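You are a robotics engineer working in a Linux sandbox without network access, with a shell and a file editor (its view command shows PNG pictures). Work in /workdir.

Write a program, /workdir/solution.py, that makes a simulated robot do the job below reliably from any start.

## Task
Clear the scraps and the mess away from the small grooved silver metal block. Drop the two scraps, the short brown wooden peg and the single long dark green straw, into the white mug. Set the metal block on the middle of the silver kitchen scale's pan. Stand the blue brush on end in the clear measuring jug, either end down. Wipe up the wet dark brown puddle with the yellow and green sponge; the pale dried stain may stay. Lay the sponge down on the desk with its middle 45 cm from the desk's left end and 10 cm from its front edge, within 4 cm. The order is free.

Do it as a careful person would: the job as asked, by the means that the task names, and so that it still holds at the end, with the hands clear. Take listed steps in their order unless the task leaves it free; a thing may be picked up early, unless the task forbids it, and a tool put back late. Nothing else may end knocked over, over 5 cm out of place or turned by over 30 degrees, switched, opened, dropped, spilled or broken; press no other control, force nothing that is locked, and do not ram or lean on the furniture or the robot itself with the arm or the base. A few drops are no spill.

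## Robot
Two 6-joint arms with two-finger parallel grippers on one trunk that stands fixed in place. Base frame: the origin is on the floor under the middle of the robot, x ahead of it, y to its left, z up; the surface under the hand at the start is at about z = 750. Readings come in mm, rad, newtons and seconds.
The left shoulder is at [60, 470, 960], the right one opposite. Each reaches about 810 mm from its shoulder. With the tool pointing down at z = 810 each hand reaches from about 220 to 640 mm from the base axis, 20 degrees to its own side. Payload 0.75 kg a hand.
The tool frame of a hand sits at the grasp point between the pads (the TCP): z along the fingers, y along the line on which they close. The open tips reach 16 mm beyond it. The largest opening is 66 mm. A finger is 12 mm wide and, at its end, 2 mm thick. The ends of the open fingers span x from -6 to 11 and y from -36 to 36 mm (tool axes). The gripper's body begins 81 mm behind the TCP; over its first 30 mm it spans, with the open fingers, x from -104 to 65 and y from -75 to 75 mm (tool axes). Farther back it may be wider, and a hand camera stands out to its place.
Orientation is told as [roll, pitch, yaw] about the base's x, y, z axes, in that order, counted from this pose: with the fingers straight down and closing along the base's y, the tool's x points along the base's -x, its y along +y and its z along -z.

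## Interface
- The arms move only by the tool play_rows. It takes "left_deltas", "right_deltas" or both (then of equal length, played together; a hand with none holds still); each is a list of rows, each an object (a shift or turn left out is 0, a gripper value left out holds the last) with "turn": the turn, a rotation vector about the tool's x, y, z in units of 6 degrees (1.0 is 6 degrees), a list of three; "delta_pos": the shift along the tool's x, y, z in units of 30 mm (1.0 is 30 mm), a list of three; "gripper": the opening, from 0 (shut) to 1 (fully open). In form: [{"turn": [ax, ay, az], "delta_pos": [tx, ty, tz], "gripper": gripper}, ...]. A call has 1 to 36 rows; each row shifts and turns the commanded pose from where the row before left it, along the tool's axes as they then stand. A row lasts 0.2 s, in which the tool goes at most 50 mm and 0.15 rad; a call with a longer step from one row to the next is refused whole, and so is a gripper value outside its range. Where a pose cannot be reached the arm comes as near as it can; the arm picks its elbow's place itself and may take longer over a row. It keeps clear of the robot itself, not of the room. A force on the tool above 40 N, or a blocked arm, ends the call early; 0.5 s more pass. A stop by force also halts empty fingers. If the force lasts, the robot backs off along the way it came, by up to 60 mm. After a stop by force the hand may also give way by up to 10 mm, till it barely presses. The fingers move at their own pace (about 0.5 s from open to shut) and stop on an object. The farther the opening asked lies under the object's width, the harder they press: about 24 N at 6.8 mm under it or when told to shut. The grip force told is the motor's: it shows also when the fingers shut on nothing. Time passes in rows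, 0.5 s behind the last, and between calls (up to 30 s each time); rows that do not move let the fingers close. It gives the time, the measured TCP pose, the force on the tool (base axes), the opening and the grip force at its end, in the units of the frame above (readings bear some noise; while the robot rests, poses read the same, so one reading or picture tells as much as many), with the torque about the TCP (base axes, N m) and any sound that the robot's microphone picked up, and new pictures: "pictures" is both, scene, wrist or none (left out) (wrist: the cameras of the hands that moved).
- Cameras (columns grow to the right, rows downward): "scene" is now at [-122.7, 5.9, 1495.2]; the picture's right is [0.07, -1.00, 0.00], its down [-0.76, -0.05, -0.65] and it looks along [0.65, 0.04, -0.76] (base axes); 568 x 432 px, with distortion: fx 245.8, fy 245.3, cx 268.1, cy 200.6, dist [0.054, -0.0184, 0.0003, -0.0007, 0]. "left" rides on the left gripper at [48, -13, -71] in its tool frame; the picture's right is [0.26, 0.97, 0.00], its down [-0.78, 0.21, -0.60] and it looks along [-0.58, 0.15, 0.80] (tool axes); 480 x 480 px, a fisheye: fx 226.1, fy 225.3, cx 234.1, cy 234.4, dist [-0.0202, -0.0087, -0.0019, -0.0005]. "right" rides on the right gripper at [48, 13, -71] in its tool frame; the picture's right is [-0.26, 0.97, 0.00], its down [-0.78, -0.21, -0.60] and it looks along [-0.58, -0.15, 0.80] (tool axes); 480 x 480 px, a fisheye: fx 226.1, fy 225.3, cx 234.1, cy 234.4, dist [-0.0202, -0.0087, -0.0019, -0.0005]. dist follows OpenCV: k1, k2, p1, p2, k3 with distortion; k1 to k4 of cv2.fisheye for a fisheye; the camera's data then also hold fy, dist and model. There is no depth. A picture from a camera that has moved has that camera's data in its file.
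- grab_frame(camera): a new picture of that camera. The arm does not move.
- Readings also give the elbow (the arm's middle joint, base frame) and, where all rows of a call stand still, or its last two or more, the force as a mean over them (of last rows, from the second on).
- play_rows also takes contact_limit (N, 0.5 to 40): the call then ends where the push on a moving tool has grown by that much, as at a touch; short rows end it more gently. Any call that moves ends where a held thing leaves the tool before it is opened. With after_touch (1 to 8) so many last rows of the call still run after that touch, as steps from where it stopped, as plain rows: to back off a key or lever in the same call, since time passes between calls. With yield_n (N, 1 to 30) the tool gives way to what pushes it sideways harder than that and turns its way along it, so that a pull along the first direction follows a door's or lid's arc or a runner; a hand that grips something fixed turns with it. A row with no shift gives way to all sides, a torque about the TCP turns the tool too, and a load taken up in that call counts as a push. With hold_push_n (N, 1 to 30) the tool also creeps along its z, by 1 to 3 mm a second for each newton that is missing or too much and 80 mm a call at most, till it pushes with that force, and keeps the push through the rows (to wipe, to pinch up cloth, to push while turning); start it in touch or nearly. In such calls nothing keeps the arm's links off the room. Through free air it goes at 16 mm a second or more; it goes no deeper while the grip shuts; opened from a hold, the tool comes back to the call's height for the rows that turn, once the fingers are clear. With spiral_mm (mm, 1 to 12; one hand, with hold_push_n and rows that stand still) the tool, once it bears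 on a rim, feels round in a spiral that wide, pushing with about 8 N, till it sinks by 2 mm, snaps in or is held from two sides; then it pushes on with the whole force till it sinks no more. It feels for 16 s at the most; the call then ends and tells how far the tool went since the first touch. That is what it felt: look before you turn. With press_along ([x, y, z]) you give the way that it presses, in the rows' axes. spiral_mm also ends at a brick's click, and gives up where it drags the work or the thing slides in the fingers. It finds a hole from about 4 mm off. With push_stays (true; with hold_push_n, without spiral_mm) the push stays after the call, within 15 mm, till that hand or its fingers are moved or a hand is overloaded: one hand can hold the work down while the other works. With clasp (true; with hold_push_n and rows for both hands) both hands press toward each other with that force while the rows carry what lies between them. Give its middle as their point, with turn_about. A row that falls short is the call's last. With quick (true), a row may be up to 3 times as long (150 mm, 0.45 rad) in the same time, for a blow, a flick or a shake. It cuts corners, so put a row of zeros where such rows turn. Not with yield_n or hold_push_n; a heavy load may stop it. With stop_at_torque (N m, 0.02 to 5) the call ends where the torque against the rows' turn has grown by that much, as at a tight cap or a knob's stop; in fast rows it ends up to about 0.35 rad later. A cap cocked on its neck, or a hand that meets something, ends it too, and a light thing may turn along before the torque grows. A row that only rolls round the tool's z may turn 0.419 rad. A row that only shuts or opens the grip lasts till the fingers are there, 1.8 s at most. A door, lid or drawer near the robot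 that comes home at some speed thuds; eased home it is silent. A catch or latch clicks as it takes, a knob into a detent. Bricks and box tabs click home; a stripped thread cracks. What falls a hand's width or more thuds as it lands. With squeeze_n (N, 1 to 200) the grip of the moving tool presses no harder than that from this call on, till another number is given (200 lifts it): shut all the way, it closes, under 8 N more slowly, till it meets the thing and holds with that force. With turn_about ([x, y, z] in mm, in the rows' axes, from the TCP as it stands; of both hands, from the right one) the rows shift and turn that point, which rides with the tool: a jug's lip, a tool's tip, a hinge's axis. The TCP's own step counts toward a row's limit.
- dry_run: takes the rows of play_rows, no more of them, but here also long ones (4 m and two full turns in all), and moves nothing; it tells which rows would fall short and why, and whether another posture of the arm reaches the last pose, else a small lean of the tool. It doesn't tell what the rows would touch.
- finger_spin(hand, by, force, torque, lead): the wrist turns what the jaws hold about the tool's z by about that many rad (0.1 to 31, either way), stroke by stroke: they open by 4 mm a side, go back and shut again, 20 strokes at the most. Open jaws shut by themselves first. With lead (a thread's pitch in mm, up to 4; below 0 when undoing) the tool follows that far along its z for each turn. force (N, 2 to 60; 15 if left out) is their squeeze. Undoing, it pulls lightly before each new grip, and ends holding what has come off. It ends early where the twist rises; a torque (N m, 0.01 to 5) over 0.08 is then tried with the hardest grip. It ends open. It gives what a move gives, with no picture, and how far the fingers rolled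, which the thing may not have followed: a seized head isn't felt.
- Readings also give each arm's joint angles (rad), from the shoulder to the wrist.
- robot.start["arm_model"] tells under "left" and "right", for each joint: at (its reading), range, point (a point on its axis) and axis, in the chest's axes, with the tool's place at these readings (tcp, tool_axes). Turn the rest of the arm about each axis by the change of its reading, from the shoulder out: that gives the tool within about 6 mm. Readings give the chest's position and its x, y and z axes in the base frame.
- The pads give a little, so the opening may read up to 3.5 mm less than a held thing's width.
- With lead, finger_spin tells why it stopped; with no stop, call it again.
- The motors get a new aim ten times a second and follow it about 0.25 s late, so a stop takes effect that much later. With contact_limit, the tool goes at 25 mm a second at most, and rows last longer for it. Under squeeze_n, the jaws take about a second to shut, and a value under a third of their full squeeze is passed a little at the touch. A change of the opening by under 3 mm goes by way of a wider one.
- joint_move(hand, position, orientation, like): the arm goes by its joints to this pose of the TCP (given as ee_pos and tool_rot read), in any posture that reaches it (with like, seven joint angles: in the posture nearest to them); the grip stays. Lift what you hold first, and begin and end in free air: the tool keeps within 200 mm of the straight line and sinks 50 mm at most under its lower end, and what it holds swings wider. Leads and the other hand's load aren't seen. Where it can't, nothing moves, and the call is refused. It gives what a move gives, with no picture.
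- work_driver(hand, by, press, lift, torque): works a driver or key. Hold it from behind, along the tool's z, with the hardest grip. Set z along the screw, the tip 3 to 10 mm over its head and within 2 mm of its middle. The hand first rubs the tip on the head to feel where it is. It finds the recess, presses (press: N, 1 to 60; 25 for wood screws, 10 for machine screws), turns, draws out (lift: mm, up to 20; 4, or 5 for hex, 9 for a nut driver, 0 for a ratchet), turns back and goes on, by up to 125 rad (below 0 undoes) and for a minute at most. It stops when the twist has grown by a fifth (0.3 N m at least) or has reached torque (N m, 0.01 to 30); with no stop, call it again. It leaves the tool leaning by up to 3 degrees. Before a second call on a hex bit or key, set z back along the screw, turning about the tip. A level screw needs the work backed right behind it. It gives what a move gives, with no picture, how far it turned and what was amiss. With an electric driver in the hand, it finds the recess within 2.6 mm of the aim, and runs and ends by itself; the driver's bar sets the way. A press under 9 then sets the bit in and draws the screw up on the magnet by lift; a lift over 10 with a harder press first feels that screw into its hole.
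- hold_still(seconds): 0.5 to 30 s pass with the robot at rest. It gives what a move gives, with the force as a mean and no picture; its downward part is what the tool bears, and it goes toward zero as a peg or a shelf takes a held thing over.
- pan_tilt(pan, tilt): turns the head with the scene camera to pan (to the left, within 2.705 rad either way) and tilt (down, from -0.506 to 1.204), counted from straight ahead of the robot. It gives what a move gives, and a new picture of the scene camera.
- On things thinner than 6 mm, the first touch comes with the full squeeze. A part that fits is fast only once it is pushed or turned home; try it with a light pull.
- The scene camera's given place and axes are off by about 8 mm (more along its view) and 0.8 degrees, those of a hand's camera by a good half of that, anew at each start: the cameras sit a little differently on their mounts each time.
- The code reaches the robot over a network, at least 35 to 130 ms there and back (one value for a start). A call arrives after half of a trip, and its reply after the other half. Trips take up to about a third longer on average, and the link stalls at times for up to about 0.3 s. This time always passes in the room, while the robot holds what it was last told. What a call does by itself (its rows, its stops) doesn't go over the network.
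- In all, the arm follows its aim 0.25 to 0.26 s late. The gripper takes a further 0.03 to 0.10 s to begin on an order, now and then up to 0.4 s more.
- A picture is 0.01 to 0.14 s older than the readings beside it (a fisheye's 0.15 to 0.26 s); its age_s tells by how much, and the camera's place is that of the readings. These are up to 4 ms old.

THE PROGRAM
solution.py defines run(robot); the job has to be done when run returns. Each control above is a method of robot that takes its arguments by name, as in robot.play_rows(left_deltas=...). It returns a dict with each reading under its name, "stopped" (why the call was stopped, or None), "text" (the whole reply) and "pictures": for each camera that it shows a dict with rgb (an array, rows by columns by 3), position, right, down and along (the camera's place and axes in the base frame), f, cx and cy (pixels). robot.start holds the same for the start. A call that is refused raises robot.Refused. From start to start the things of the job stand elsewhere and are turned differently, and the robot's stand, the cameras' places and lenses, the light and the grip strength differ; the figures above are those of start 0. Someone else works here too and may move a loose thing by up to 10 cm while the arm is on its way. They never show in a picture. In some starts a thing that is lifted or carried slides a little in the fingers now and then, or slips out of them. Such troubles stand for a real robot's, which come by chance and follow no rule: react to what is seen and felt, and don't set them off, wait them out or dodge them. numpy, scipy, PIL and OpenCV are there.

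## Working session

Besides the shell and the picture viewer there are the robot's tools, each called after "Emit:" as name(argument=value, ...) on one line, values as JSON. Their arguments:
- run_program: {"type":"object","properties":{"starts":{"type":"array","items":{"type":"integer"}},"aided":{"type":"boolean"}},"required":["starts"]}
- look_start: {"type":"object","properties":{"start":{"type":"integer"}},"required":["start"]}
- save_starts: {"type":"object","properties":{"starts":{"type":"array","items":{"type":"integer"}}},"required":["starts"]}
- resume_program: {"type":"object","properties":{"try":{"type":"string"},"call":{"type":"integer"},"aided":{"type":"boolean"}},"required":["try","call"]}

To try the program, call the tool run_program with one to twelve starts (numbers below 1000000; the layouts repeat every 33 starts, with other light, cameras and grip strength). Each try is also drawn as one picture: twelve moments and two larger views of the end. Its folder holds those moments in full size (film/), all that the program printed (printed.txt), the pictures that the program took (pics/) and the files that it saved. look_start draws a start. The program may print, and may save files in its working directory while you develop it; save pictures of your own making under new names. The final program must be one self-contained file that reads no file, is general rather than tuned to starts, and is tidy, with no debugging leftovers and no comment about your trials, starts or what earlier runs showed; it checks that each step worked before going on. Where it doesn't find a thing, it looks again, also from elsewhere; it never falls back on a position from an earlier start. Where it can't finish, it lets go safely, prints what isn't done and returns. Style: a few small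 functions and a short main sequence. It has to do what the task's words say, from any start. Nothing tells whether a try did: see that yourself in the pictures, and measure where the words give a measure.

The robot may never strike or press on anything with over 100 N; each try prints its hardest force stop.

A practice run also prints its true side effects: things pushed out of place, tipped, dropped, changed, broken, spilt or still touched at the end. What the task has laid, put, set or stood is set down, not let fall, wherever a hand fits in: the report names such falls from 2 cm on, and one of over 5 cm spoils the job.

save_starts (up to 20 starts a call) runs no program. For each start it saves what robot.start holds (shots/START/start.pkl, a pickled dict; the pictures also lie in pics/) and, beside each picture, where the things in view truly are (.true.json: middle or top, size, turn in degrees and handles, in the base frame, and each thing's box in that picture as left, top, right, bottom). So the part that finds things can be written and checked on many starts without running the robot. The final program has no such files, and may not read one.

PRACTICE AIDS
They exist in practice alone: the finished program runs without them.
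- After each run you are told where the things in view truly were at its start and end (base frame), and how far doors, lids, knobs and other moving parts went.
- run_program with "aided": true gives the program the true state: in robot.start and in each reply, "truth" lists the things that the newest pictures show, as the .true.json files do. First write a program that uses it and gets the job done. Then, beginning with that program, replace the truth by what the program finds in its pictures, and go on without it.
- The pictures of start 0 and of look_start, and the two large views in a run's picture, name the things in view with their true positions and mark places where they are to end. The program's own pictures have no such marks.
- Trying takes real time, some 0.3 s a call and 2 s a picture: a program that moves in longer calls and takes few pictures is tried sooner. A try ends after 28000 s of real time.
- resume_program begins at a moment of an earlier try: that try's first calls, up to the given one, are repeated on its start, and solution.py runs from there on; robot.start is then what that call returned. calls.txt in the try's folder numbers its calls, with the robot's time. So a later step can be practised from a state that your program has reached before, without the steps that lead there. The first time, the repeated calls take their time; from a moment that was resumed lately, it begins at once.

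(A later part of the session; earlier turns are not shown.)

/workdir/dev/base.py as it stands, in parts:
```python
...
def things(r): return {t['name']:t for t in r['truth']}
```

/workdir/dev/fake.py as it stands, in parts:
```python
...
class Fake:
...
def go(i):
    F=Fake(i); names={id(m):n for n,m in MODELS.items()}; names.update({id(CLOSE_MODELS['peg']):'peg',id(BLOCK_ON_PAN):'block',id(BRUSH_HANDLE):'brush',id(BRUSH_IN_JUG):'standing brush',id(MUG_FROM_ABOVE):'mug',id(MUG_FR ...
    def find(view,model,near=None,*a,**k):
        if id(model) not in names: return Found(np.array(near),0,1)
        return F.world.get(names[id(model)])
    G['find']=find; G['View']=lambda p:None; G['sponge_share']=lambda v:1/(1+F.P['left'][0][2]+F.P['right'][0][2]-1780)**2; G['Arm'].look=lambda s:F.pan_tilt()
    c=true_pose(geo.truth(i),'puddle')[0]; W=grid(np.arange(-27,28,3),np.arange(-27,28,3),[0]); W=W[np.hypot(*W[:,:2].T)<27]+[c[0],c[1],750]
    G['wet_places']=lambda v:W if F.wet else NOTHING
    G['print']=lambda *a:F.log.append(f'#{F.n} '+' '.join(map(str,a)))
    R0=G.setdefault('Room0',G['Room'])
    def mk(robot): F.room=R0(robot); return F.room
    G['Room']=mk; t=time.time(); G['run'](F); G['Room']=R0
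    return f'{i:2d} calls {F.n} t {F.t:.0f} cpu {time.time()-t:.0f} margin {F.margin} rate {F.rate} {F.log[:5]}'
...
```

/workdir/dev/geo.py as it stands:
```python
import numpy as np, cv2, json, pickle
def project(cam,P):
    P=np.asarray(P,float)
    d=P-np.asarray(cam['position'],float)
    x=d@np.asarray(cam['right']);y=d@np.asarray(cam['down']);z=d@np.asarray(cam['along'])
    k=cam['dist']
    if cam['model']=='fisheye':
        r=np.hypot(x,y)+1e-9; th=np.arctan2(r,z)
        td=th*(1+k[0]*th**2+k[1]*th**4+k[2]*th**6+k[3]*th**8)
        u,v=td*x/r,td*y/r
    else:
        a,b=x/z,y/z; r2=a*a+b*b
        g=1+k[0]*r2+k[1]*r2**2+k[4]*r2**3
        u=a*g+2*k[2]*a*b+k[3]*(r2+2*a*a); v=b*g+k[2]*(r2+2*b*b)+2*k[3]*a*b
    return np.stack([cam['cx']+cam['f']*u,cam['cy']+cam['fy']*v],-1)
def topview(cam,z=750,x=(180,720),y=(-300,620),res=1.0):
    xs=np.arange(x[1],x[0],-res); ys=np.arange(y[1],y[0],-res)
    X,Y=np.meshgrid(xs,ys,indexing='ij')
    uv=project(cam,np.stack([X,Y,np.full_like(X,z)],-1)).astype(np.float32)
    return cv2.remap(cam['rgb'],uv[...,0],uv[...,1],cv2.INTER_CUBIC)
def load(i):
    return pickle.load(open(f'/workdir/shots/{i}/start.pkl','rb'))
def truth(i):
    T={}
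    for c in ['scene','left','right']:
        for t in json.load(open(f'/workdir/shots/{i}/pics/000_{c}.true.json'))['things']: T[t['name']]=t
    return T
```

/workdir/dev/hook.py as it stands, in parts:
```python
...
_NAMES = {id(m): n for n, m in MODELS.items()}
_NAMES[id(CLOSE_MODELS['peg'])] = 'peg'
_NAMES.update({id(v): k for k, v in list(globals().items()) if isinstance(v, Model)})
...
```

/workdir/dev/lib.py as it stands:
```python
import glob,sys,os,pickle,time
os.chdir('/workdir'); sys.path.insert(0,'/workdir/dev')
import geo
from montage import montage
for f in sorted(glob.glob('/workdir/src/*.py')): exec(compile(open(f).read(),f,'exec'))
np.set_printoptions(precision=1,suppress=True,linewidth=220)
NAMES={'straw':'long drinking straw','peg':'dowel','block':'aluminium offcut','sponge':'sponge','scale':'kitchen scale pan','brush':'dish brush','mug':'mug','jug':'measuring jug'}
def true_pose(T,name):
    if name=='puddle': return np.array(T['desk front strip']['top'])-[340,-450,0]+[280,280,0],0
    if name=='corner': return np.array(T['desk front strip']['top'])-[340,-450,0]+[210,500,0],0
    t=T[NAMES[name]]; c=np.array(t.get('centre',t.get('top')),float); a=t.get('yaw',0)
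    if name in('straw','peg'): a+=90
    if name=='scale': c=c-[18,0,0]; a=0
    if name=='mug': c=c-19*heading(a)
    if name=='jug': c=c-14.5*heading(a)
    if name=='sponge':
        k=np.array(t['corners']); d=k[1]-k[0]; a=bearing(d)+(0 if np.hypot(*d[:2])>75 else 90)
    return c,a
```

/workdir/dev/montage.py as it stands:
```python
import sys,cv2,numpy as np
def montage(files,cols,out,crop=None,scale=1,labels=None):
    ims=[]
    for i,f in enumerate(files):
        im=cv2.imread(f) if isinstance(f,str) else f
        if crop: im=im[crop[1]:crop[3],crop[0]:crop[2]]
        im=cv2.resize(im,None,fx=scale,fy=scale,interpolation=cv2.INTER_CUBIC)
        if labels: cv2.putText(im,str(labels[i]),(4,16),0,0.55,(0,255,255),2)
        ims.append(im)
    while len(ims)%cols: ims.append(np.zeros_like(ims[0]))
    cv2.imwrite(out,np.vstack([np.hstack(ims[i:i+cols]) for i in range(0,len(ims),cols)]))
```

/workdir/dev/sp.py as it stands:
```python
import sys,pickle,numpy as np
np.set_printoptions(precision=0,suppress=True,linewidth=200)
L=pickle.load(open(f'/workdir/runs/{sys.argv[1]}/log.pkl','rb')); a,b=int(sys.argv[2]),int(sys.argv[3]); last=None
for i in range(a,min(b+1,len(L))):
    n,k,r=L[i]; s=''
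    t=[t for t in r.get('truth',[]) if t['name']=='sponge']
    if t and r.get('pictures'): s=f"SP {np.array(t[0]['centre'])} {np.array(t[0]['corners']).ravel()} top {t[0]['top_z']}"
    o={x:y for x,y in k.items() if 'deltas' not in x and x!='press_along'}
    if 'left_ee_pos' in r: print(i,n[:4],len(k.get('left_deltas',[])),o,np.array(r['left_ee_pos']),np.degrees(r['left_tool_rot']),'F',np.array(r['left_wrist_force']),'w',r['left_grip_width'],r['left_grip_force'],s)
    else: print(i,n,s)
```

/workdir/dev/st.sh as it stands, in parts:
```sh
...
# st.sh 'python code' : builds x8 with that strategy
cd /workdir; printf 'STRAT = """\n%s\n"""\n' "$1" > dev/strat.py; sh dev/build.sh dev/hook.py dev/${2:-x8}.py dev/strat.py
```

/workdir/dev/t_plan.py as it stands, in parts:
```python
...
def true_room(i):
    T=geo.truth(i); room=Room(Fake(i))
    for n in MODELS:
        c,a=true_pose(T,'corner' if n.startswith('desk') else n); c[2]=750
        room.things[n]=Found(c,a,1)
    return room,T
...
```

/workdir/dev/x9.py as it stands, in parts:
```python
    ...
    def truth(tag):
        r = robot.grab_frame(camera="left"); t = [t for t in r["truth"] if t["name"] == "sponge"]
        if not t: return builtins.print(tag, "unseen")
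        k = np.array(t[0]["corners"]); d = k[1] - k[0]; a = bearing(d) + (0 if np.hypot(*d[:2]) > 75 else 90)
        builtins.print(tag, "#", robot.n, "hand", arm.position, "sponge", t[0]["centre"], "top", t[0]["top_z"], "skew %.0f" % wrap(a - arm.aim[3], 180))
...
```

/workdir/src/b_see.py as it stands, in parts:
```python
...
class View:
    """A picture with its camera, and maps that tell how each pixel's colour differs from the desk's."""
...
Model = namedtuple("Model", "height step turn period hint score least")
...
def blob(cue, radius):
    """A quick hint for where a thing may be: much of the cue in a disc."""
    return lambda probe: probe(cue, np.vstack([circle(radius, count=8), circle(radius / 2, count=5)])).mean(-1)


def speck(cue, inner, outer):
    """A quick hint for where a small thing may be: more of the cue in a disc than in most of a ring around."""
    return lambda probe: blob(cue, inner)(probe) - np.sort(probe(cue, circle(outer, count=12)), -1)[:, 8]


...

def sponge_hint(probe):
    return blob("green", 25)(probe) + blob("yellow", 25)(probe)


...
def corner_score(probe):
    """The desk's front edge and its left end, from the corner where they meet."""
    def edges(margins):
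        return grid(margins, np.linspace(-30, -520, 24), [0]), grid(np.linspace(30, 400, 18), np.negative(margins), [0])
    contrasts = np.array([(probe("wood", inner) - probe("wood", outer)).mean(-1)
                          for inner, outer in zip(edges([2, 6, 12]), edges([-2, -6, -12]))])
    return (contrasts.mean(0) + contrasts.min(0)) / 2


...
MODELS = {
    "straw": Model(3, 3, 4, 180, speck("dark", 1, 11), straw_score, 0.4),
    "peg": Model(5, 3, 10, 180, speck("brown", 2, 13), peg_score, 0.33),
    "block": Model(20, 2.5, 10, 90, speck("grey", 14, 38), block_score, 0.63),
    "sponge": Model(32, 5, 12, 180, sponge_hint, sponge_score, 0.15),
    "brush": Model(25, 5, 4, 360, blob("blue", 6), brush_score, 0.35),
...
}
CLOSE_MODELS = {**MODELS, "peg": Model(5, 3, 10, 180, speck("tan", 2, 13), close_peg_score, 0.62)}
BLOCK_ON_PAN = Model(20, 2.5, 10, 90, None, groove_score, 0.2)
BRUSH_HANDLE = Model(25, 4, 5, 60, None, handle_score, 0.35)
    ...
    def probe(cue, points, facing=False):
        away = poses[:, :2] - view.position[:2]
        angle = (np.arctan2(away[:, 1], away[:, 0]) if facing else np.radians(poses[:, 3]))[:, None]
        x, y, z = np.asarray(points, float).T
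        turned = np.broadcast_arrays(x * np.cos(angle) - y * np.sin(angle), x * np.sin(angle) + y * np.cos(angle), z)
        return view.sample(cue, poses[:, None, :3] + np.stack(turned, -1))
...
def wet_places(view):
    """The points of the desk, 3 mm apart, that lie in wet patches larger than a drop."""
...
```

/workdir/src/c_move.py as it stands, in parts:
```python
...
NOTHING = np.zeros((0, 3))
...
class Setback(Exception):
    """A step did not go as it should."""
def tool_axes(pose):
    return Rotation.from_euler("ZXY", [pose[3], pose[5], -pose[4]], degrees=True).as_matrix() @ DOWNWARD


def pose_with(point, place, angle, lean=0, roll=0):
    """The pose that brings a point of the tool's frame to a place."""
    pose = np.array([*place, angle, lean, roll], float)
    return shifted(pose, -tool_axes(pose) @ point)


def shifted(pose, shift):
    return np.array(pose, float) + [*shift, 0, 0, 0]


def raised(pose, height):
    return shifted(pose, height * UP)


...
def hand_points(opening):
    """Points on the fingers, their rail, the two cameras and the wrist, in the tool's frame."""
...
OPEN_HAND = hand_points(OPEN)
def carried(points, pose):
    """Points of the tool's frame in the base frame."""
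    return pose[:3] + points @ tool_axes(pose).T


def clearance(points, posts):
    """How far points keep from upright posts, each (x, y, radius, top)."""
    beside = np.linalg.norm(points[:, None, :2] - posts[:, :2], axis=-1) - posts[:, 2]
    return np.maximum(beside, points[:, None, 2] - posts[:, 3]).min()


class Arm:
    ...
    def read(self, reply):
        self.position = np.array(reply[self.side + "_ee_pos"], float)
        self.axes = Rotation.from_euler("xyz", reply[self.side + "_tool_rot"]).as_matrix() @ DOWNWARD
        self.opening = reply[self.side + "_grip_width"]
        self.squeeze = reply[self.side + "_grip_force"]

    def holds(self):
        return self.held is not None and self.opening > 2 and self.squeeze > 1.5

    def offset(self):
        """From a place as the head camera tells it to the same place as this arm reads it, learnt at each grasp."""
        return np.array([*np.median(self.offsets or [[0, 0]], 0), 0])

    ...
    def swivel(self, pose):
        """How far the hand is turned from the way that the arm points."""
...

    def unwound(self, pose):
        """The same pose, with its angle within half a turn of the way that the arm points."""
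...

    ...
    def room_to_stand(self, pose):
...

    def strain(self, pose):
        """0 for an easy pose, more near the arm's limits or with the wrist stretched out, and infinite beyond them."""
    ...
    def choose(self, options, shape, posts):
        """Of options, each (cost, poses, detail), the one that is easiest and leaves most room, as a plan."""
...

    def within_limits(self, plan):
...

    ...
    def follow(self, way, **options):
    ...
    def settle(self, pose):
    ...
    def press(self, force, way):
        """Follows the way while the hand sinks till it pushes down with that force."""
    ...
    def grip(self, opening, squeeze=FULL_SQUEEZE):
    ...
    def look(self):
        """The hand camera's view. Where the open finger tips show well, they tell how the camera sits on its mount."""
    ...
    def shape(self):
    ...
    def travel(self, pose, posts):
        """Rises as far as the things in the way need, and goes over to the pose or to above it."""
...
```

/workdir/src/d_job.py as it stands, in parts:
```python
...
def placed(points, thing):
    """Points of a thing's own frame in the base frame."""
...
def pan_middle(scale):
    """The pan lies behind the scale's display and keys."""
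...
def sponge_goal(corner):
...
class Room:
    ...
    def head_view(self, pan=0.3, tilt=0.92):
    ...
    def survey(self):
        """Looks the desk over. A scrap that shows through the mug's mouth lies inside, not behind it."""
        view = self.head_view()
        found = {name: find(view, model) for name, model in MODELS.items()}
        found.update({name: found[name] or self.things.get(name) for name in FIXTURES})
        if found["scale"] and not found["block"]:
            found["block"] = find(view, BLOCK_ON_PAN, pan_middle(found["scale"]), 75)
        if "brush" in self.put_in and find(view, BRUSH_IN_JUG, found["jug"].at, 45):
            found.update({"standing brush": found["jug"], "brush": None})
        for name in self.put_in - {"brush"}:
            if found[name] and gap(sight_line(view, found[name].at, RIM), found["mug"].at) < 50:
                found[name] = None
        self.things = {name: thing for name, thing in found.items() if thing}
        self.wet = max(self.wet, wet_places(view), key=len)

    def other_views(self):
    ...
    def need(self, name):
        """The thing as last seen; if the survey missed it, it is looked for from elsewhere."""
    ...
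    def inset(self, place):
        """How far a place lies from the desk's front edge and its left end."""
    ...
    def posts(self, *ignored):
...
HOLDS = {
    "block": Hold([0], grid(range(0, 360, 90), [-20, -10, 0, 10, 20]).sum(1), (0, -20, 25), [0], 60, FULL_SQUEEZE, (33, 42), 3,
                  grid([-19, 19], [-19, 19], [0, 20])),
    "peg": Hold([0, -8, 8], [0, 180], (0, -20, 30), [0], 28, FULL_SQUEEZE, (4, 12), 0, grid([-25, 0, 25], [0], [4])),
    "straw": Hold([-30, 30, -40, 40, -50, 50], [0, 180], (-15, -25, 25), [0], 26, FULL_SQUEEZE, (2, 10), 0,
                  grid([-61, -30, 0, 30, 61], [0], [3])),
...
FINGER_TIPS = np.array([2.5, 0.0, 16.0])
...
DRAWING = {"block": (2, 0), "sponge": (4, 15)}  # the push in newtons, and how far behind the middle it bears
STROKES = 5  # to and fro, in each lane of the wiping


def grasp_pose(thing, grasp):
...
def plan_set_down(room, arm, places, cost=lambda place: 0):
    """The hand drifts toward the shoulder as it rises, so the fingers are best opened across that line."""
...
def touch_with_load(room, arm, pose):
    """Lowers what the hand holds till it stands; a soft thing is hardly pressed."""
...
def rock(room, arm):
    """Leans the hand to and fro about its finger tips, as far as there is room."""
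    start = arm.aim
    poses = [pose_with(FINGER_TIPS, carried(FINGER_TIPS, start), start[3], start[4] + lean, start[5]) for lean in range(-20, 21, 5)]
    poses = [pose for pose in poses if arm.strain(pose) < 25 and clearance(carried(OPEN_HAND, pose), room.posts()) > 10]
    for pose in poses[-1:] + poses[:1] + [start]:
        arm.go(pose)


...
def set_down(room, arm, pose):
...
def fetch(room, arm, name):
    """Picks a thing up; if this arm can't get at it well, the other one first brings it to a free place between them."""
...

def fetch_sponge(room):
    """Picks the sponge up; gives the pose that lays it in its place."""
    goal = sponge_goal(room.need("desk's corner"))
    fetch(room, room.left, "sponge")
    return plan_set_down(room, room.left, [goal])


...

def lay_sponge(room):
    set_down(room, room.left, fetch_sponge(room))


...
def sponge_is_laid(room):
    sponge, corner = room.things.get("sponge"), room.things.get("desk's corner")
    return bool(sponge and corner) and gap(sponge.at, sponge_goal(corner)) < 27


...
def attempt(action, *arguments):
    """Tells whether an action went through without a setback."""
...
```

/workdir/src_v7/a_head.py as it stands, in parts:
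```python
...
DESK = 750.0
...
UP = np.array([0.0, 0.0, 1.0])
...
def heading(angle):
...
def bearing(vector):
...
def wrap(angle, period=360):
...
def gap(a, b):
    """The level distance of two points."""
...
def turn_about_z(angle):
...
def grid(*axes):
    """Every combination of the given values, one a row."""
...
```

View /workdir/view/m.png

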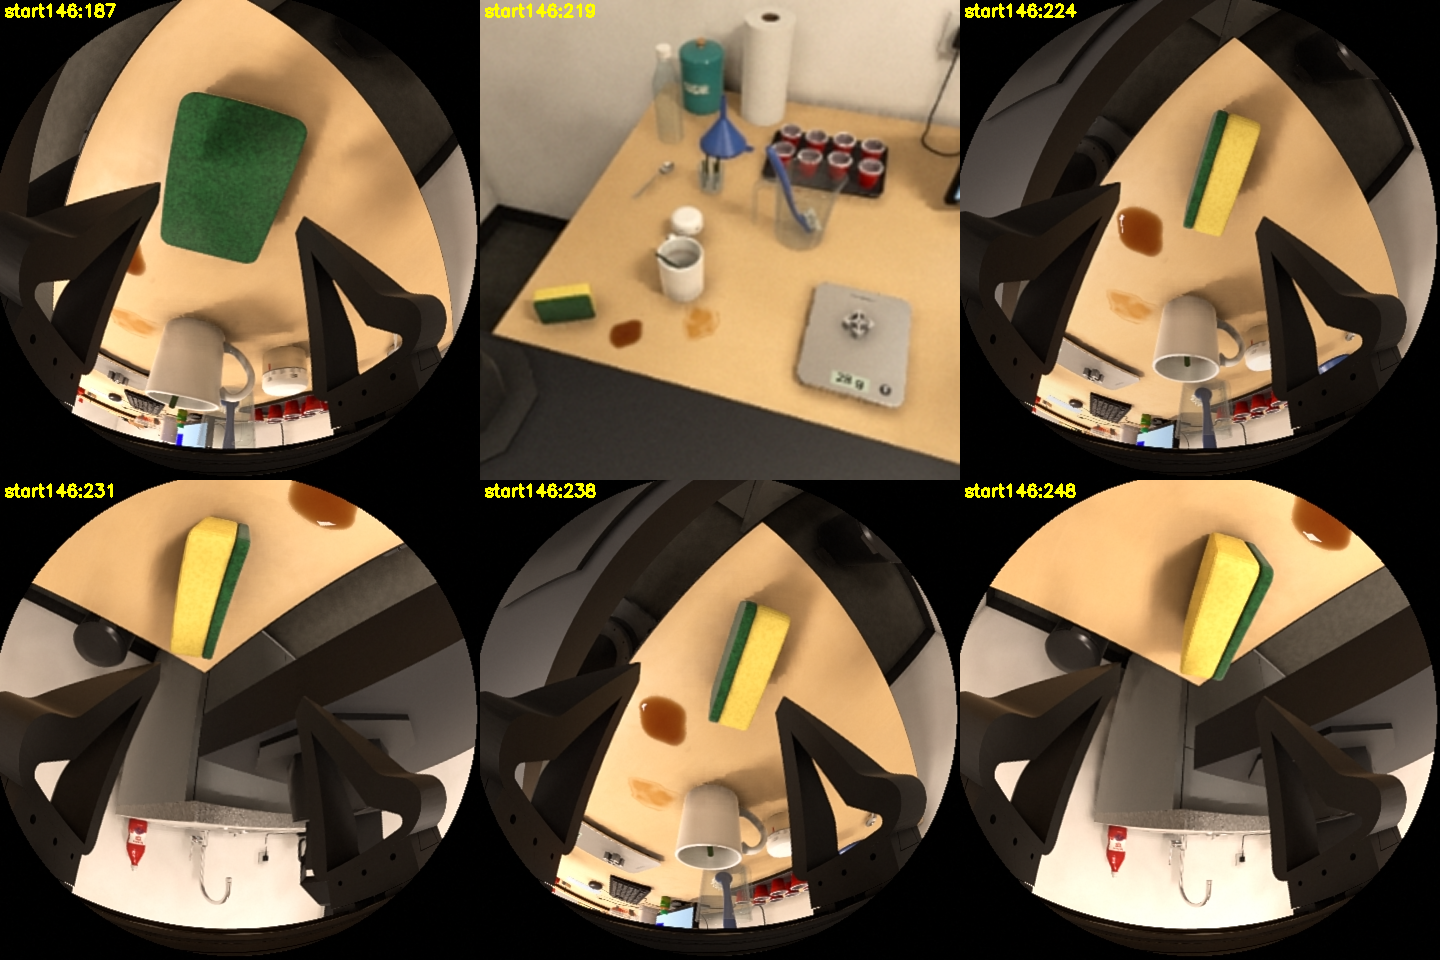

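```bash
cd /workdir && python dev/sp.py 038_start153 203 218 | cut -c1-200;  python dev/sp.py 038_start153 278 291 | cut -c1-200; python dev/sp.py 038_start150 176 196 | cut -c1-220; python - <<'E'
import pickle,numpy as np,glob
np.set_printoptions(precision=0,suppress=True,linewidth=200)
for d in sorted(glob.glob('/workdir/runs/03[1-8]*')):
    try: L=pickle.load(open(d+'/log.pkl','rb'))
    except Exception: continue
    W=[(i,r) for i,(n,k,r) in enumerate(L) if k.get('hold_push_n')==2 and len(k.get('left_deltas',[]))==36]
    if W: print(d[-12:], 'z',np.array([r['left_ee_pos'][2] for i,r in W]),'F',np.array([np.linalg.norm(r['left_wrist_force']) for i,r in W]))
E
```

```text
203 play 10 {'hold_push_n': 4} [408. 470. 768.] [ -0. -15. -83.] F [-1.  2. 12.] w 65.3 0.1 
204 play 2 {} [402. 469. 770.] [ -2. -15. -83.] F [  5.   0. -11.] w 65.9 0.5 
205 play 2 {} [402. 469. 781.] [ -2. -15. -83.] F [  6.   0. -10.] w 65.9 0.2 
206 play 3 {'squeeze_n': 10} [401. 470. 782.] [ -3. -15. -83.] F [ 3. -0. -4.] w 42.6 6.5 
207 play 8 {} [405. 470. 927.] [ -3. -15. -82.] F [ 1.  1. -9.] w 38.0 7.8 
208 play 17 {} [290. 299. 941.] [ -0. -14.  15.] F [-7.  8. -3.] w 38.0 7.6 
209 play 9 {} [294. 297. 824.] [ -0. -15.  15.] F [ 2. -2.  8.] w 38.0 8.0 
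210 play 3 {} [289. 297. 792.] [ -0. -15.  15.] F [ 2. -2.  7.] w 38.0 8.4 
211 play 10 {'hold_push_n': 2} [288. 297. 784.] [ -0. -15.  15.] F [ 2. -1.  8.] w 38.0 8.2 
212 play 10 {'hold_push_n': 2} [288. 297. 777.] [ -0. -15.  15.] F [ 2. -2.  7.] w 38.0 8.1 
213 play 10 {'hold_push_n': 2} [288. 297. 769.] [ -0. -15.  15.] F [ 1. -2.  7.] w 38.0 7.6 
214 play 10 {'hold_push_n': 2} [288. 297. 769.] [ -0. -15.  15.] F [-2.  3. 12.] w 37.4 9.2 
215 play 36 {'hold_push_n': 2} [282. 306. 770.] [  0. -15.  15.] F [-6.  9.  4.] w 31.9 10.4 
216 play 36 {'hold_push_n': 2} [276. 341. 768.] [  1. -15.  15.] F [  5. -11.  -5.] w 30.6 10.2 
217 play 9 {} [273. 348. 924.] [  2. -14.  15.] F [  3.  -1. -10.] w 30.9 10.6 
218 play 17 {} [398. 473. 928.] [ -1. -15. -82.] F [-12.  -3.  -3.] w 30.9 10.2 
278 play 3 {} [275. 365. 792.] [  -0.  -15. -164.] F [3. 0. 7.] w 38.1 8.2 
279 play 10 {'hold_push_n': 2} [274. 365. 787.] [  -0.  -15. -164.] F [1. 0. 6.] w 38.1 8.4 
280 play 10 {'hold_push_n': 2} [274. 365. 781.] [  -0.  -15. -164.] F [1. 0. 6.] w 38.1 8.7 
281 play 10 {'hold_push_n': 2} [274. 365. 777.] [  -0.  -15. -164.] F [ 1. -1.  7.] w 38.1 8.0 
282 play 10 {'hold_push_n': 2} [273. 365. 772.] [  -0.  -15. -164.] F [ 0. -0.  7.] w 38.1 8.0 
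283 play 10 {'hold_push_n': 2} [274. 365. 769.] [  -0.  -15. -164.] F [0. 0. 9.] w 37.3 7.4 
284 play 10 {'hold_push_n': 2} [274. 365. 769.] [  -0.  -15. -164.] F [-1.  0. 10.] w 37.2 7.5 
285 play 36 {'hold_push_n': 2} [278. 351. 768.] [   1.  -15. -165.] F [  9. -13.   7.] w 26.9 9.4 
286 play 36 {'hold_push_n': 2} [279. 349. 768.] [   1.  -15. -165.] F [  9. -12.  10.] w 26.5 10.2 
287 play 10 {'hold_push_n': 2} [291. 301. 769.] [  -1.  -15. -164.] F [-8.  7.  6.] w 29.4 10.8 
288 play 9 {} [290. 300. 918.] [  -2.  -17. -164.] F [ 0. -0. -9.] w 29.4 11.7 
289 play 19 {} [319. 108. 926.] [ -0. -14. -53.] F [-7. 13. -2.] w 29.4 11.3 
290 pan_ 0 {'pan': 0.3, 'tilt': 0.92} [319. 107. 926.] [  0. -14. -53.] F [-7. 13. -2.] w 29.4 11.3 SP [326.  96. 922.] [379.  84. 928. 320. 147. 920. 279. 106. 917. 333.  41. 927.] top 946.0
291 play 2 {} [321. 104. 870.] [ -0. -14. -53.] F [ 0. -2.  6.] w 29.4 11.7 
176 play 1 {} [284. 398. 791.] [ -1.   1. -29.] F [12. -3. -8.] w 66.0 0.2 
177 play 10 {'hold_push_n': 4} [289. 397. 787.] [  0.  -0. -29.] F [2. 0. 7.] w 66.0 0.1 
178 play 10 {'hold_push_n': 4} [289. 397. 777.] [  0.  -0. -29.] F [ 4. -1.  7.] w 66.0 0.0 
179 play 10 {'hold_push_n': 4} [289. 396. 769.] [  0.  -0. -29.] F [ 2. -1. 16.] w 66.0 0.1 
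180 play 10 {'hold_push_n': 4} [289. 397. 769.] [  0.  -0. -29.] F [ 3. -0.  8.] w 66.0 0.0 
181 play 2 {} [283. 398. 778.] [ -0.   1. -29.] F [  7.  -3. -11.] w 66.0 0.2 
182 play 1 {} [283. 399. 780.] [ -0.   1. -29.] F [  6.  -1. -11.] w 66.0 0.0 
183 play 3 {'squeeze_n': 10} [283. 398. 782.] [ -0.   1. -29.] F [ 3. -2. -2.] w 39.6 6.4 
184 play 8 {} [283. 398. 927.] [ -1.   2. -30.] F [ -0.  -2. -10.] w 32.5 7.0 
185 play 5 {} [268. 258. 933.] [  0.   1. -44.] F [-7.  9. -4.] w 31.6 8.2 
186 play 9 {} [271. 253. 818.] [  0.   0. -44.] F [ 2. -2.  6.] w 31.6 8.1 
187 play 2 {} [265. 256. 792.] [  0.   0. -44.] F [ 3. -1.  7.] w 31.6 7.8 
188 play 10 {'hold_push_n': 2} [265. 256. 784.] [  0.  -0. -44.] F [ 2. -1.  8.] w 31.8 8.5 
189 play 10 {'hold_push_n': 2} [265. 256. 782.] [  0.  -0. -45.] F [ 2. -1.  9.] w 32.0 8.4 
190 play 36 {'hold_push_n': 2} [280. 271. 778.] [  0.  -0. -45.] F [-1. -4.  9.] w 32.1 9.3 
191 play 36 {'hold_push_n': 2} [300. 294. 776.] [  0.  -0. -45.] F [-8.  1.  9.] w 32.1 9.5 
192 play 1 {'hold_push_n': 2} [304. 299. 777.] [  0.  -0. -45.] F [-11.   3.   8.] w 32.1 9.2 
193 play 8 {} [304. 304. 917.] [ -0.   2. -44.] F [  0.  -0. -10.] w 31.6 7.6 
194 play 9 {} [321.  57. 924.] [ -0.   1. -60.] F [-9. 15. -3.] w 31.6 7.8 
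195 pan_ 0 {'pan': 0.3, 'tilt': 0.92} [322.  56. 924.] [ -0.   1. -60.] F [-9. 17. -4.] w 31.6 7.5 SP [331.  42. 904.] [380.  20. 893. 340.  93. 896. 285.  62. 893. 325. -11. 915.] top 923.0
196 play 2 {} [323.  53. 869.] [ -0.   0. -60.] F [ 3. -3.  5.] w 31.6 7.9 
031_start133 z [775. 775.] F [18. 18.]
031_start135 z [769. 767.] F [20. 20.]
031_start142 z [773. 772.] F [15. 14.]
031_start151 z [773. 772.] F [16. 17.]
032_start134 z [770. 770.] F [17. 17.]
032_start136 z [770. 769.] F [13. 14.]
032_start139 z [771.] F [14.]
032_start143 z [773.] F [13.]
032_start144 z [770. 772.] F [11. 16.]
037_start136 z [773. 770. 769. 768. 774. 775. 774. 777. 777.] F [16. 17. 15. 18. 22. 16. 18. 19. 18.]
037_start138 z [773. 771. 771. 770. 770. 769. 771. 771. 771. 769. 771. 770.] F [17. 15. 18. 17. 18. 18. 17. 17. 17. 19. 16. 17.]
038_start145 z [770. 767. 771. 770. 766. 766.] F [14. 17. 16. 11. 16. 16.]
038_start149 z [771. 770.] F [16. 17.]
038_start150 z [778. 776.] F [10. 12.]
038_start153 z [770. 768. 768. 768.] F [11. 13. 17. 18.]
038_start155 z [773. 773.] F [17. 16.]
```

```bash
cd /workdir && cat > dev/t_off.py <<'E'
exec(open('/workdir/dev/lib.py').read())
R=[];B=[]
for d in sorted(glob.glob('/workdir/runs/02[89]*')+glob.glob('/workdir/runs/03[0-28]*')):
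    try: L=pickle.load(open(d+'/log.pkl','rb'))
    except Exception: continue
    r=[r for n,k,r in L if n=='pan_tilt' and k=={'pan':0.3,'tilt':0.92}][-1]
    T={t['name']:t for t in L[0][2].get('truth',[])}; T.update({t['name']:t for t in r.get('truth',[])})
    if 'sponge' not in T or 'desk front strip' not in T: continue
    goal=np.array(T['desk front strip']['top'])+[-30,500,0]; t=(np.array(T['sponge']['centre'])-goal)[:2]
    v=View(r['pictures']['scene'])
    if np.hypot(*t)<60:
        s,c=find(v,MODELS['sponge']),find(v,MODELS["desk's corner"]); e=(s.at-sponge_goal(c))[:2]; R.append([*t,*(t-e)])
    if T['aluminium offcut']['centre'][2]>770:
        sc=find(v,MODELS['scale']); b=find(v,MODELS['block']) or find(v, BLOCK_ON_PAN, pan_middle(sc), 75)
        t=(np.array(T['aluminium offcut']['centre'])-T['kitchen scale pan']['top'])[:2]; B.append([*t,*(t-(b.at-pan_middle(sc))[:2])])
for X in R,B:
    X=np.array(X); print(X.T.round()); print(X.mean(0),X.std(0))
E
python dev/t_off.py
```

```text
[[-12.   6.   7.  -3.  -5.   9.   8.  -3.  -1.  14.   5.  27.   8.   7.]
 [ 23.  -4.  -1.  11.  14.  -6.   2.   3.  -2.  11.   3.   8.  -1.  -5.]
 [  6.   9.   8.   7.   6.  11.   7.   7.   8.   6.   8.   7.   9.   9.]
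 [ 13.   4.  -5.   5.   5.  -1.   5.  -0.   4.   2.   2.   0.   4.  -5.]]
[4.8 4.  7.7 2.4] [9.1 8.1 1.3 4.5]
[[ 5.  5.  9.  9.  2. 10.  4.  5. -9. -2.  2. -4. -5. 11.  5.  7.  3. 13.  7.  6.  5.]
 [ 9.  2. 11.  7. 11.  6. 10.  7. 10.  5.  9.  4.  0.  7. 11. -1.  3.  2.  9.  2.  6.]
 [-1. -2.  1. -2. -0.  0. -1. -1. -1. -1. -2. -1. -2. -3. -1. -2. -2. -2. -1. -1.  2.]
 [ 1.  1.  1.  0.  0. -0.  0.  1.  0.  1.  0. -0.  1. -1.  1.  1. -0.  1. -0.  0. -0.]]
[ 4.2  6.2 -1.1  0.4] [5.4 3.7 1.2 0.5]
```

```bash
cd /workdir && cat > dev/t_edge2.py <<'E'
exec(open('/workdir/dev/lib.py').read())
def on_edge_score(probe):
    def lined(side):
        along = np.linspace(-36, 36, 7)
        return np.minimum(probe("yellow", grid(along, side * np.array([-13, -5, 4]), [0])).mean(-1), probe("green", grid(along, side * np.array([11, 14]), [0])).mean(-1))
    ends = probe("yellow", grid([-52, 52], [-4, 4], [0])).mean(-1)
    return np.maximum(lined(1), lined(-1)) - 0.5 * ends
M=Model(60,4,8,180,None,on_edge_score,-1)
L=pickle.load(open('runs/038_start146/log.pkl','rb'))
for i,(n,k,r) in enumerate(L):
    if i>180 and n=='grab_frame':
        v=View(r['pictures']['left']); t=time.time(); f=find(v,M,np.array([280,430,750.]),70); print(i,f.at,round(f.angle),round(f.score,2),round(time.time()-t,2),'flat',round(find(v,MODELS['sponge']._replace(least=-1),np.array([280,430,750.]),110,-65,2).score,2))
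    if i>180 and n=='pan_tilt':
        v=View(r['pictures']['scene']); f=find(v,MODELS['sponge']); g=find(v,M,f.at,60);  print(i,'scene',f.at,round(f.angle),round(f.score,2),'|',g.at,round(g.angle),round(g.score,2))
print('flat ones: wrist'); S=[];H=[]
for d in sorted(glob.glob('/workdir/runs/03[1278]*')):
    L=pickle.load(open(d+'/log.pkl','rb'))
    for i,(n,k,r) in enumerate(L):
        t=[t for t in r.get('truth',[]) if t['name']=='sponge' and t['top_z']<784]
        if t and n=='grab_frame' and 'left' in r['pictures'] and gap(t[0]['centre'],r['left_ee_pos'])<30 and r['left_ee_pos'][2]>850:
            S.append(find(View(r['pictures']['left']),M,np.array([*t[0]['centre'][:2],750.]),70).score)
        if t and n=='pan_tilt' and i<5:
            H.append(find(View(r['pictures']['scene']),M,np.array([*t[0]['centre'][:2],750.]),70).score)
print(np.sort(S)[::-1]*100); print(np.sort(H)[::-1]*100)
E
python dev/t_edge2.py
```

```text
181 [201. 351. 750.] -102 0.0 0.48 flat 0.74
184 [325.6 435.6 750. ] -43 0.0 0.4 flat 0.69
187 [322.  451.2 750. ] -9 0.0 0.42 flat 0.71
219 scene [281.6 435.9 750. ] -62 0.16 | [298.  436.4 750. ] -64 0.45
224 [298.8 431.  750. ] -62 0.68 0.4 flat 0.23
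226 scene [281.9 435.9 750. ] -62 0.16 | [297.7 437.5 750. ] -64 0.45
231 [201. 351. 750.] -102 0.0 0.35 flat 0.23
233 scene [281.9 435.9 750. ] -62 0.17 | [297.7 437.5 750. ] -64 0.45
238 [297.2 435.1 750. ] -60 0.75 0.34 flat 0.24
240 scene [281.9 436.2 750. ] -61 0.16 | [297.9 436.4 750. ] -64 0.44
245 [298.6 433.2 750. ] -65 0.32 0.32 flat 0.27
248 [297.2 435.6 750. ] -65 0.79 0.41 flat 0.24
250 scene [282.1 436.2 750. ] -61 0.16 | [297.8 436.8 750. ] -64 0.45
255 [295.8 443.  750. ] -62 0.84 0.32 flat 0.23
257 scene [281.9 435.9 750. ] -62 0.16 | [297.9 436.9 750. ] -64 0.44
262 [297.  434.8 750. ] -60 0.71 0.3 flat 0.24
264 scene [281.9 436.2 750. ] -61 0.16 | [297.9 436.9 750. ] -64 0.45
269 [298.  431.8 750. ] -63 0.82 0.33 flat 0.27
271 scene [281.6 436.1 750. ] -61 0.16 | [298.1 437.1 750. ] -64 0.45
276 [293.5 449.5 750. ] -60 0.66 0.39 flat 0.23
278 scene [281.6 436.1 750. ] -62 0.17 | [297.6 437.8 750. ] -63 0.45
283 [297.5 433.8 750. ] -63 0.85 0.33 flat 0.22
285 scene [281.9 436.2 750. ] -62 0.16 | [297.9 437.1 750. ] -64 0.45
290 [201. 351. 750.] -102 0.0 0.35 flat 0.22
292 scene [281.6 436.1 750. ] -62 0.16 | [298.  436.8 750. ] -63 0.45
296 [298.  436.4 750. ] -60 0.71 0.41 flat 0.24
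298 scene [281.9 435.9 750. ] -62 0.16 | [297.9 436.7 750. ] -64 0.45
flat ones: wristTraceback (most recent call last):
  File "/workdir/dev/t_edge2.py", line 20, in <module>
    if t and n=='grab_frame' and 'left' in r['pictures'] and gap(t[0]['centre'],r['left_ee_pos'])<30 and r['left_ee_pos'][2]>850:
                                                                                ~^^^^^^^^^^^^^^^
KeyError: 'left_ee_pos'
```

```bash
cd /workdir && python - <<'E'
def sub(f,a,b):
    s=open(f).read(); assert s.count(a)==1,(f,a,s.count(a)); open(f,'w').write(s.replace(a,b))
B,C,D='src/b_see.py','src/c_move.py','src/d_job.py'
sub(B,'''    """The desk's front edge and its left end, from the corner where they meet."""''','''    """The desk's left end and the lower edge of its top's front face, from the corner where they meet."""''')
sub(B,"np.linspace(-30, -520, 24), [0]), grid","np.linspace(-30, -520, 24), [-17]), grid")
sub(B,'''def sponge_hint(probe):''','''def on_edge_score(probe):
    """The sponge's long edge: yellow, with a green strip along one side."""
    def layers(side):
        along = np.linspace(-36, 36, 7)
        return np.minimum(probe("yellow", grid(along, side * np.array([-13, -5, 4]), [0])).mean(-1),
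                          probe("green", grid(along, side * np.array([11, 14]), [0])).mean(-1))
    return np.maximum(layers(1), layers(-1)) - 0.5 * probe("yellow", grid([-52, 52], [-4, 4], [0])).mean(-1)


def sponge_hint(probe):''')
sub(B,'''CLOSE_MODELS = {**MODELS, "peg": Model(5, 3, 10, 180, speck("tan", 2, 13), close_peg_score, 0.62)}
''','''CLOSE_MODELS = {**MODELS, "peg": Model(5, 3, 10, 180, speck("tan", 2, 13), close_peg_score, 0.62),
                "sponge": MODELS["sponge"]._replace(least=0.35)}
SPONGE_ON_EDGE = Model(60, 4, 8, 180, blob("yellow", 10), on_edge_score, 0.28)
''')
sub(D,'''        if found["scale"] and not found["block"]:
''','''        found["sponge"] = found["sponge"] or find(view, SPONGE_ON_EDGE)
        if found["scale"] and not found["block"]:
''')
sub(D,'''    poses = [pose for pose in poses if arm.strain(pose) < 25 and clearance(carried(OPEN_HAND, pose), room.posts()) > 10]
    for pose in poses[-1:] + poses[:1] + [start]:
        arm.go(pose)
''','''    poses = [pose for pose in poses if np.isfinite(arm.strain(pose)) and abs(pose[4]) < 31
             and min(arm.room_to_stand(pose), clearance(carried(OPEN_HAND, pose), room.posts())) > 10]
    for pose in poses[-1:] + poses[:1] + [start]:
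        arm.follow(arm.way([arm.aim, pose], 30))
''')
s=open(D).read()
a=s.index('def fetch_sponge'); b=s.index('def lay_sponge')
s=s[:a]+'''def tip_sponge(room, arm):
    """Looks whether the sponge has rolled onto its edge; if so, the shut fingers tip it flat."""
    place = room.need("sponge").at + arm.offset()
    arm.travel(pose_with(FINGER_TIPS, place + 140 * UP, bearing(place - arm.shoulder) - 40), room.posts())
    view = arm.look()
    sponge = not find(view, CLOSE_MODELS["sponge"], place, 70) and find(view, SPONGE_ON_EDGE, place, 70)
    if not sponge:
        return
    options = []
    for turn, side, lean in grid([0, 180], [-90, 90], [-15, 0, 15]):
        across = heading(sponge.angle + side)
        poses = [pose_with(FINGER_TIPS, sponge.at + way * across + 44 * UP, sponge.angle + turn, lean) for way in (-42, 25)]
        landing = sponge.at + 46 * across
        space = min(room.inset(landing), clearance(landing[None], room.posts("sponge")), 90)
        options.append((0.2 * abs(lean) - space, poses, None))
    start, end = arm.within_limits(arm.choose(options, hand_points(0), room.posts("sponge"))).poses
    arm.grip(0)
    arm.travel(raised(start, 60), room.posts())
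    arm.settle(start)
    arm.go(shifted(arm.aim, (end - start)[:3]), step=8)
    arm.travel(arm.rest, room.posts())
    room.survey()


def fetch_sponge(room):
    """Picks the sponge up; gives the pose that lays it in its place."""
    goal = sponge_goal(room.need("desk's corner"))
    if room.misses:
        tip_sponge(room, room.left)
    fetch(room, room.left, "sponge")
    return plan_set_down(room, room.left, [goal - LAYING_DRIFT])


def strokes_over(wet, angle, width):
    """Where the sponge's middle goes, to and fro across that angle, to cover the wet places in lanes of that width."""
    axes = turn_about_z(angle)
    along, across, _ = (wet @ axes).T
    count = int(np.ceil((np.ptp(along) + 1) / width))
    middle, way = (along.min() + along.max()) / 2, []
    for lane in middle + (np.arange(count) - (count - 1) / 2) * np.ptp(along) / count:
        inside = across[abs(along - lane) < width / 2 + 1]
        if len(inside):
            spare = max(50 - np.ptp(inside), 20) / 2
            way += [axes @ [lane, end, DESK] for end in (inside.min() - spare, inside.max() + spare)] * STROKES
    return way


def wipe(room, arm):
    """Presses the sponge down a little and rubs it over the main cluster of wet places, broadside on if there is room."""
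    wet = room.wet[np.linalg.norm(room.wet - room.wet[len(room.wet) // 2], axis=1) < 150]
    sole = arm.load[::2].mean(0)
    options = []
    for angle in range(-180, 180, 15):
        for turn, width in ((0, 64), (90, 34)):
            poses = [pose_with(sole, place, angle, arm.picked_at[4]) for place in strokes_over(wet, angle + turn, width)]
            ends = poses[::2 * STROKES] + poses[1::2 * STROKES]
            cramp = max(15 - min(arm.room_to_stand(shifted(pose, arm.offset())) for pose in ends), 0)
            options.append((2 * len(ends) + cramp + 0.1 * turn + 0.02 * abs(arm.swivel(poses[0])), ends, poses))
    plan = arm.within_limits(arm.choose(options, arm.shape(), room.posts()))
    poses = [shifted(pose, arm.offset()) for pose in plan.detail]
    touch_with_load(room, arm, poses[0])
    room.wiped = True
    arm.press(2, arm.way([arm.aim] + [arm.unwound(raised(pose, arm.aim[2] - pose[2])) for pose in poses], 8))


def wipe_puddle(room):
    """Wipes till the head camera shows the desk dry, and lays the sponge in its place."""
    if len(room.wet) == 0:
        room.wet = next(filter(len, map(wet_places, room.other_views())), NOTHING)
    if len(room.wet) == 0:
        raise Setback("the puddle is nowhere to be seen")
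    arm, pose = room.left, fetch_sponge(room)
    for _ in range(3):
        if len(room.wet):
            attempt(wipe, room, arm)
            arm.travel(raised(pose, 60), room.posts())
            room.wet = wet_places(room.head_view())
        if not arm.holds():
            raise Setback("the sponge has left the fingers")
    set_down(room, arm, pose)


'''+s[b:]
open(D,'w').write(s)
sub(D,'''STROKES = 5  # to and fro, in each lane of the wiping
''','''STROKES = 5  # to and fro, in each lane of the wiping
LAYING_DRIFT = np.array([10, 4, 0])  # how far the sponge tends to end from where the outstretched left arm aims it
''')
sub(D,'sponge_goal(corner)) < 27','sponge_goal(corner)) < 26')
sub('dev/hook.py',"_NAMES[id(CLOSE_MODELS['peg'])] = 'peg'","_NAMES.update({id(m): n for n, m in CLOSE_MODELS.items()})")
sub('dev/fake.py',"id(CLOSE_MODELS['peg']):'peg',","id(CLOSE_MODELS['peg']):'peg',id(CLOSE_MODELS['sponge']):'sponge',id(SPONGE_ON_EDGE):'none',")
E
python dev/t_off.py | head -5
cat > dev/t_wipe.py <<'E'
exec(open('/workdir/dev/lib.py').read())
from t_plan import true_room
import lib
G=lib.__dict__
class Done(Exception): pass
for i in range(33):
    room=true_room(i)[0]; arm=room.left
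    for n in ('peg','straw','block','brush'): room.things.pop(n)
    room.things['standing brush']=room.things['jug']
    c=true_pose(geo.truth(i),'puddle')[0]; W=grid(np.arange(-27,28,3),np.arange(-27,28,3),[0]); room.wet=W[np.hypot(*W[:,:2].T)<27]+[c[0],c[1],750]
    p=G['plan_grasp'](room,arm,'sponge'); g=p.detail; th=room.things.pop('sponge'); out=f'{i:2d} grasp {p.merit:.0f} lean {g.lean:.0f} |'
    for lean in (-20,0,20):
        pose=G['grasp_pose'](th,g._replace(lean=lean)); arm.picked_at=raised(pose,12); arm.load=(placed(HOLDS['sponge'].body,th)-arm.picked_at[:3])@tool_axes(pose); arm.opening=36
        old=arm.choose
        def ch(o,s,ps):
            global out
            r=old(o,s,ps); d=r.poses[0]-r.detail[1]; out+=f' m {r.merit:.0f} room {min(clearance(carried(s,q),ps) for q in r.poses):.0f} stand {min(arm.room_to_stand(q) for q in r.poses):.0f} {"len" if abs(wrap(bearing(d)-r.poses[0][3],180))<5 else "   "} {r.poses[0][3]:.0f}|'; raise Done
        arm.choose=ch
        try: G['wipe'](room,arm)
        except Done: pass
        del arm.choose
    print(out)
E
python dev/t_wipe.py
```

```text
[[-12.   6.   7.  -3.  -5.   9.   8.  -3.  -1.  14.   5.  27.   8.   7.]
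 [ 23.  -4.  -1.  11.  14.  -6.   2.   3.  -2.  11.   3.   8.  -1.  -5.]
 [ 14.  17.  16.  17.  15.  18.  15.  15.  17.  14.  16.  14.  17.  18.]
 [ 14.   4.  -5.   5.   4.  -0.   4.   0.   3.   2.   3.   0.   4.  -5.]]
[ 4.8  4.  16.   2.4] [9.1 8.1 1.4 4.4]
 0 grasp 40 lean 5 | m 14 room 12 stand 9     90| m 35 room 26 stand 12     -180| m 36 room 32 stand 10     15|
 1 grasp 42 lean -10 | m 33 room 32 stand 20     -180| m 30 room 14 stand 81     -30| m 35 room 32 stand 73     0|
 2 grasp 49 lean 0 | m 22 room 20 stand 9     90| m 32 room 23 stand 12     -180| m 35 room 40 stand 23     0|
 3 grasp -71 lean -5 | m 38 room 37 stand 10     -165| m 33 room 20 stand 61     -180| m 45 room 37 stand 60     15|
 4 grasp 47 lean 0 | m 22 room 17 stand 10     -165| m 29 room 14 stand 106     0| m 28 room 17 stand 60     15|
 5 grasp 33 lean 10 | m 12 room 14 stand 31 len 90| m 30 room 14 stand 22     -45| m 10 room 12 stand 31 len -90|
 6 grasp 47 lean -5 | m 46 room 66 stand 45     -45| m 46 room 76 stand 22     -45| m 44 room 78 stand 19     -120|
 7 grasp 30 lean -15 | m 17 room 12 stand 9     90| m 37 room 28 stand 12     -180| m 32 room 38 stand 10     15|
 8 grasp 39 lean 15 | m 25 room 23 stand 9     90| m 40 room 31 stand 12     -180| m 36 room 35 stand 10     15|
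 9 grasp 48 lean -5 | m -15 room 1 stand 31 len -90| m 29 room 14 stand 41     -15| m 20 room 15 stand 23     0|
10 grasp 49 lean 0 | m 12 room 10 stand 20     -180| m 30 room 14 stand 81     -30| m 14 room 10 stand 73     0|
11 grasp 29 lean -15 | m -31 room -4 stand 31 len -90| m 15 room 7 stand 41     -15| m 7 room 7 stand 10     15|
12 grasp 46 lean -10 | m 46 room 54 stand 25     -60| m 46 room 70 stand 22     -45| m 44 room 71 stand 19     -120|
13 grasp 28 lean -20 | m 9 room 16 stand 6 len -105| m 29 room 14 stand 41     -15| m 40 room 35 stand 23     0|
14 grasp 47 lean 0 | m 12 room 11 stand 25 len 75| m 30 room 14 stand 22     -45| m 2 room 8 stand 31 len -90|
15 grasp 11 lean 15 | m 39 room 40 stand 10     -150| m 43 room 33 stand 50     -165| m 44 room 40 stand 53     30|
16 grasp 36 lean -20 | m -19 room -0 stand 31 len -90| m 17 room 7 stand 56     0| m 2 room 7 stand 10     15|
17 grasp 47 lean 5 | m 8 room 12 stand 31 len 90| m 30 room 14 stand 31     -30| m 35 room 37 stand 23     0|
18 grasp 49 lean 0 | m 22 room 20 stand 9     90| m 39 room 29 stand 12     -180| m 36 room 34 stand 10     15|
19 grasp -24 lean 10 | m -23 room -0 stand 31 len 90| m 27 room 12 stand 56     0| m -9 room 3 stand 10     15|
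20 grasp 46 lean 0 | m 46 room 33 stand 25     -60| m 46 room 37 stand 22     -45| m 44 room 38 stand 19     -120|
21 grasp 45 lean -10 | m 17 room 12 stand 9     90| m 37 room 28 stand 12     -180| m 32 room 38 stand 10     15|
22 grasp -115 lean -20 | m 30 room 20 stand 9     -90| m 39 room 37 stand 12     -180| m 32 room 53 stand 10     15|
23 grasp 47 lean 5 | m 30 room 38 stand 10     -165| m 33 room 20 stand 50     -165| m 36 room 38 stand 60     15|
24 grasp 35 lean 5 | m 39 room 36 stand 9     -90| m 40 room 49 stand 12     -180| m 42 room 29 stand 50     -165|
25 grasp 45 lean 10 | m 32 room 23 stand 9     -90| m 40 room 36 stand 12     -180| m 36 room 55 stand 10     15|
26 grasp 50 lean 0 | m 42 room 40 stand 13     75| m 44 room 29 stand 31     -30| m 41 room 27 stand 19     -120|
27 grasp 29 lean -20 | m 31 room 21 stand 9     -90| m 31 room 22 stand 11     -180| m 40 room 39 stand 23     0|
28 grasp 50 lean 0 | m -25 room -0 stand 31 len 90| m 26 room 11 stand 56     0| m 17 room 11 stand 23     0|
29 grasp 38 lean 5 | m 39 room 44 stand 9     -90| m 41 room 25 stand 31     -30| m 43 room 34 stand 42     -150|
30 grasp 34 lean -20 | m -23 room -0 stand 31 len 90| m 20 room 8 stand 56     0| m -20 room 0 stand 31 len -90|
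31 grasp 32 lean -5 | m 14 room 16 stand 31 len 90| m 30 room 14 stand 22     -45| m 13 room 14 stand 31 len -90|
32 grasp 29 lean -15 | m -13 room 2 stand 31 len -90| m 29 room 14 stand 41     -15| m 23 room 17 stand 10     15|
```

```bash
cd /workdir && python - <<'E'
def sub(f,a,b):
    s=open(f).read(); assert s.count(a)==1,(f,a,s.count(a)); open(f,'w').write(s.replace(a,b))
B,C,D='src/b_see.py','src/c_move.py','src/d_job.py'
sub(B,'''    """The desk's left end and the lower edge of its top's front face, from the corner where they meet."""''','''    """The desk's front edge and its left end, from the corner where they meet."""''')
sub(B,"np.linspace(-30, -520, 24), [-17]), grid","np.linspace(-30, -520, 24), [0]), grid")
sub(D,'''LAYING_DRIFT = np.array([10, 4, 0])  # how far the sponge tends to end from where the outstretched left arm aims it
''','')
sub(D,'[goal - LAYING_DRIFT]','[goal]')
E
cat > /tmp/t.py <<'E'
exec(open('/workdir/dev/lib.py').read())
E={n:[] for n in('corner','sponge','peg','scale')}
for i in range(0,66):
    try: v=View(geo.load(i)['pictures']['scene']); T=geo.truth(i)
    except Exception: continue
    for n in E:
        f=find(v,MODELS["desk's corner" if n=='corner' else n])
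        try: e=(f.at-true_pose(T,n)[0])[:2]
        except Exception: continue
        if np.hypot(*e)<45: E[n].append([*e,f.angle])
for n,e in E.items(): print(n,len(e),np.mean(e,0),np.std(e,0))
E
python /tmp/t.py
```

```text
corner 66 [4.7 3.7 0.3] [ 9.2 11.5  0.4]
sponge 66 [-2.4  0.2 -8.9] [11.2 10.6 42.4]
peg 66 [0.4 2.9 0.2] [9.4 8.  3.1]
scale 66 [-0.7  2.5  0.4] [8.7 8.3 0.6]
```

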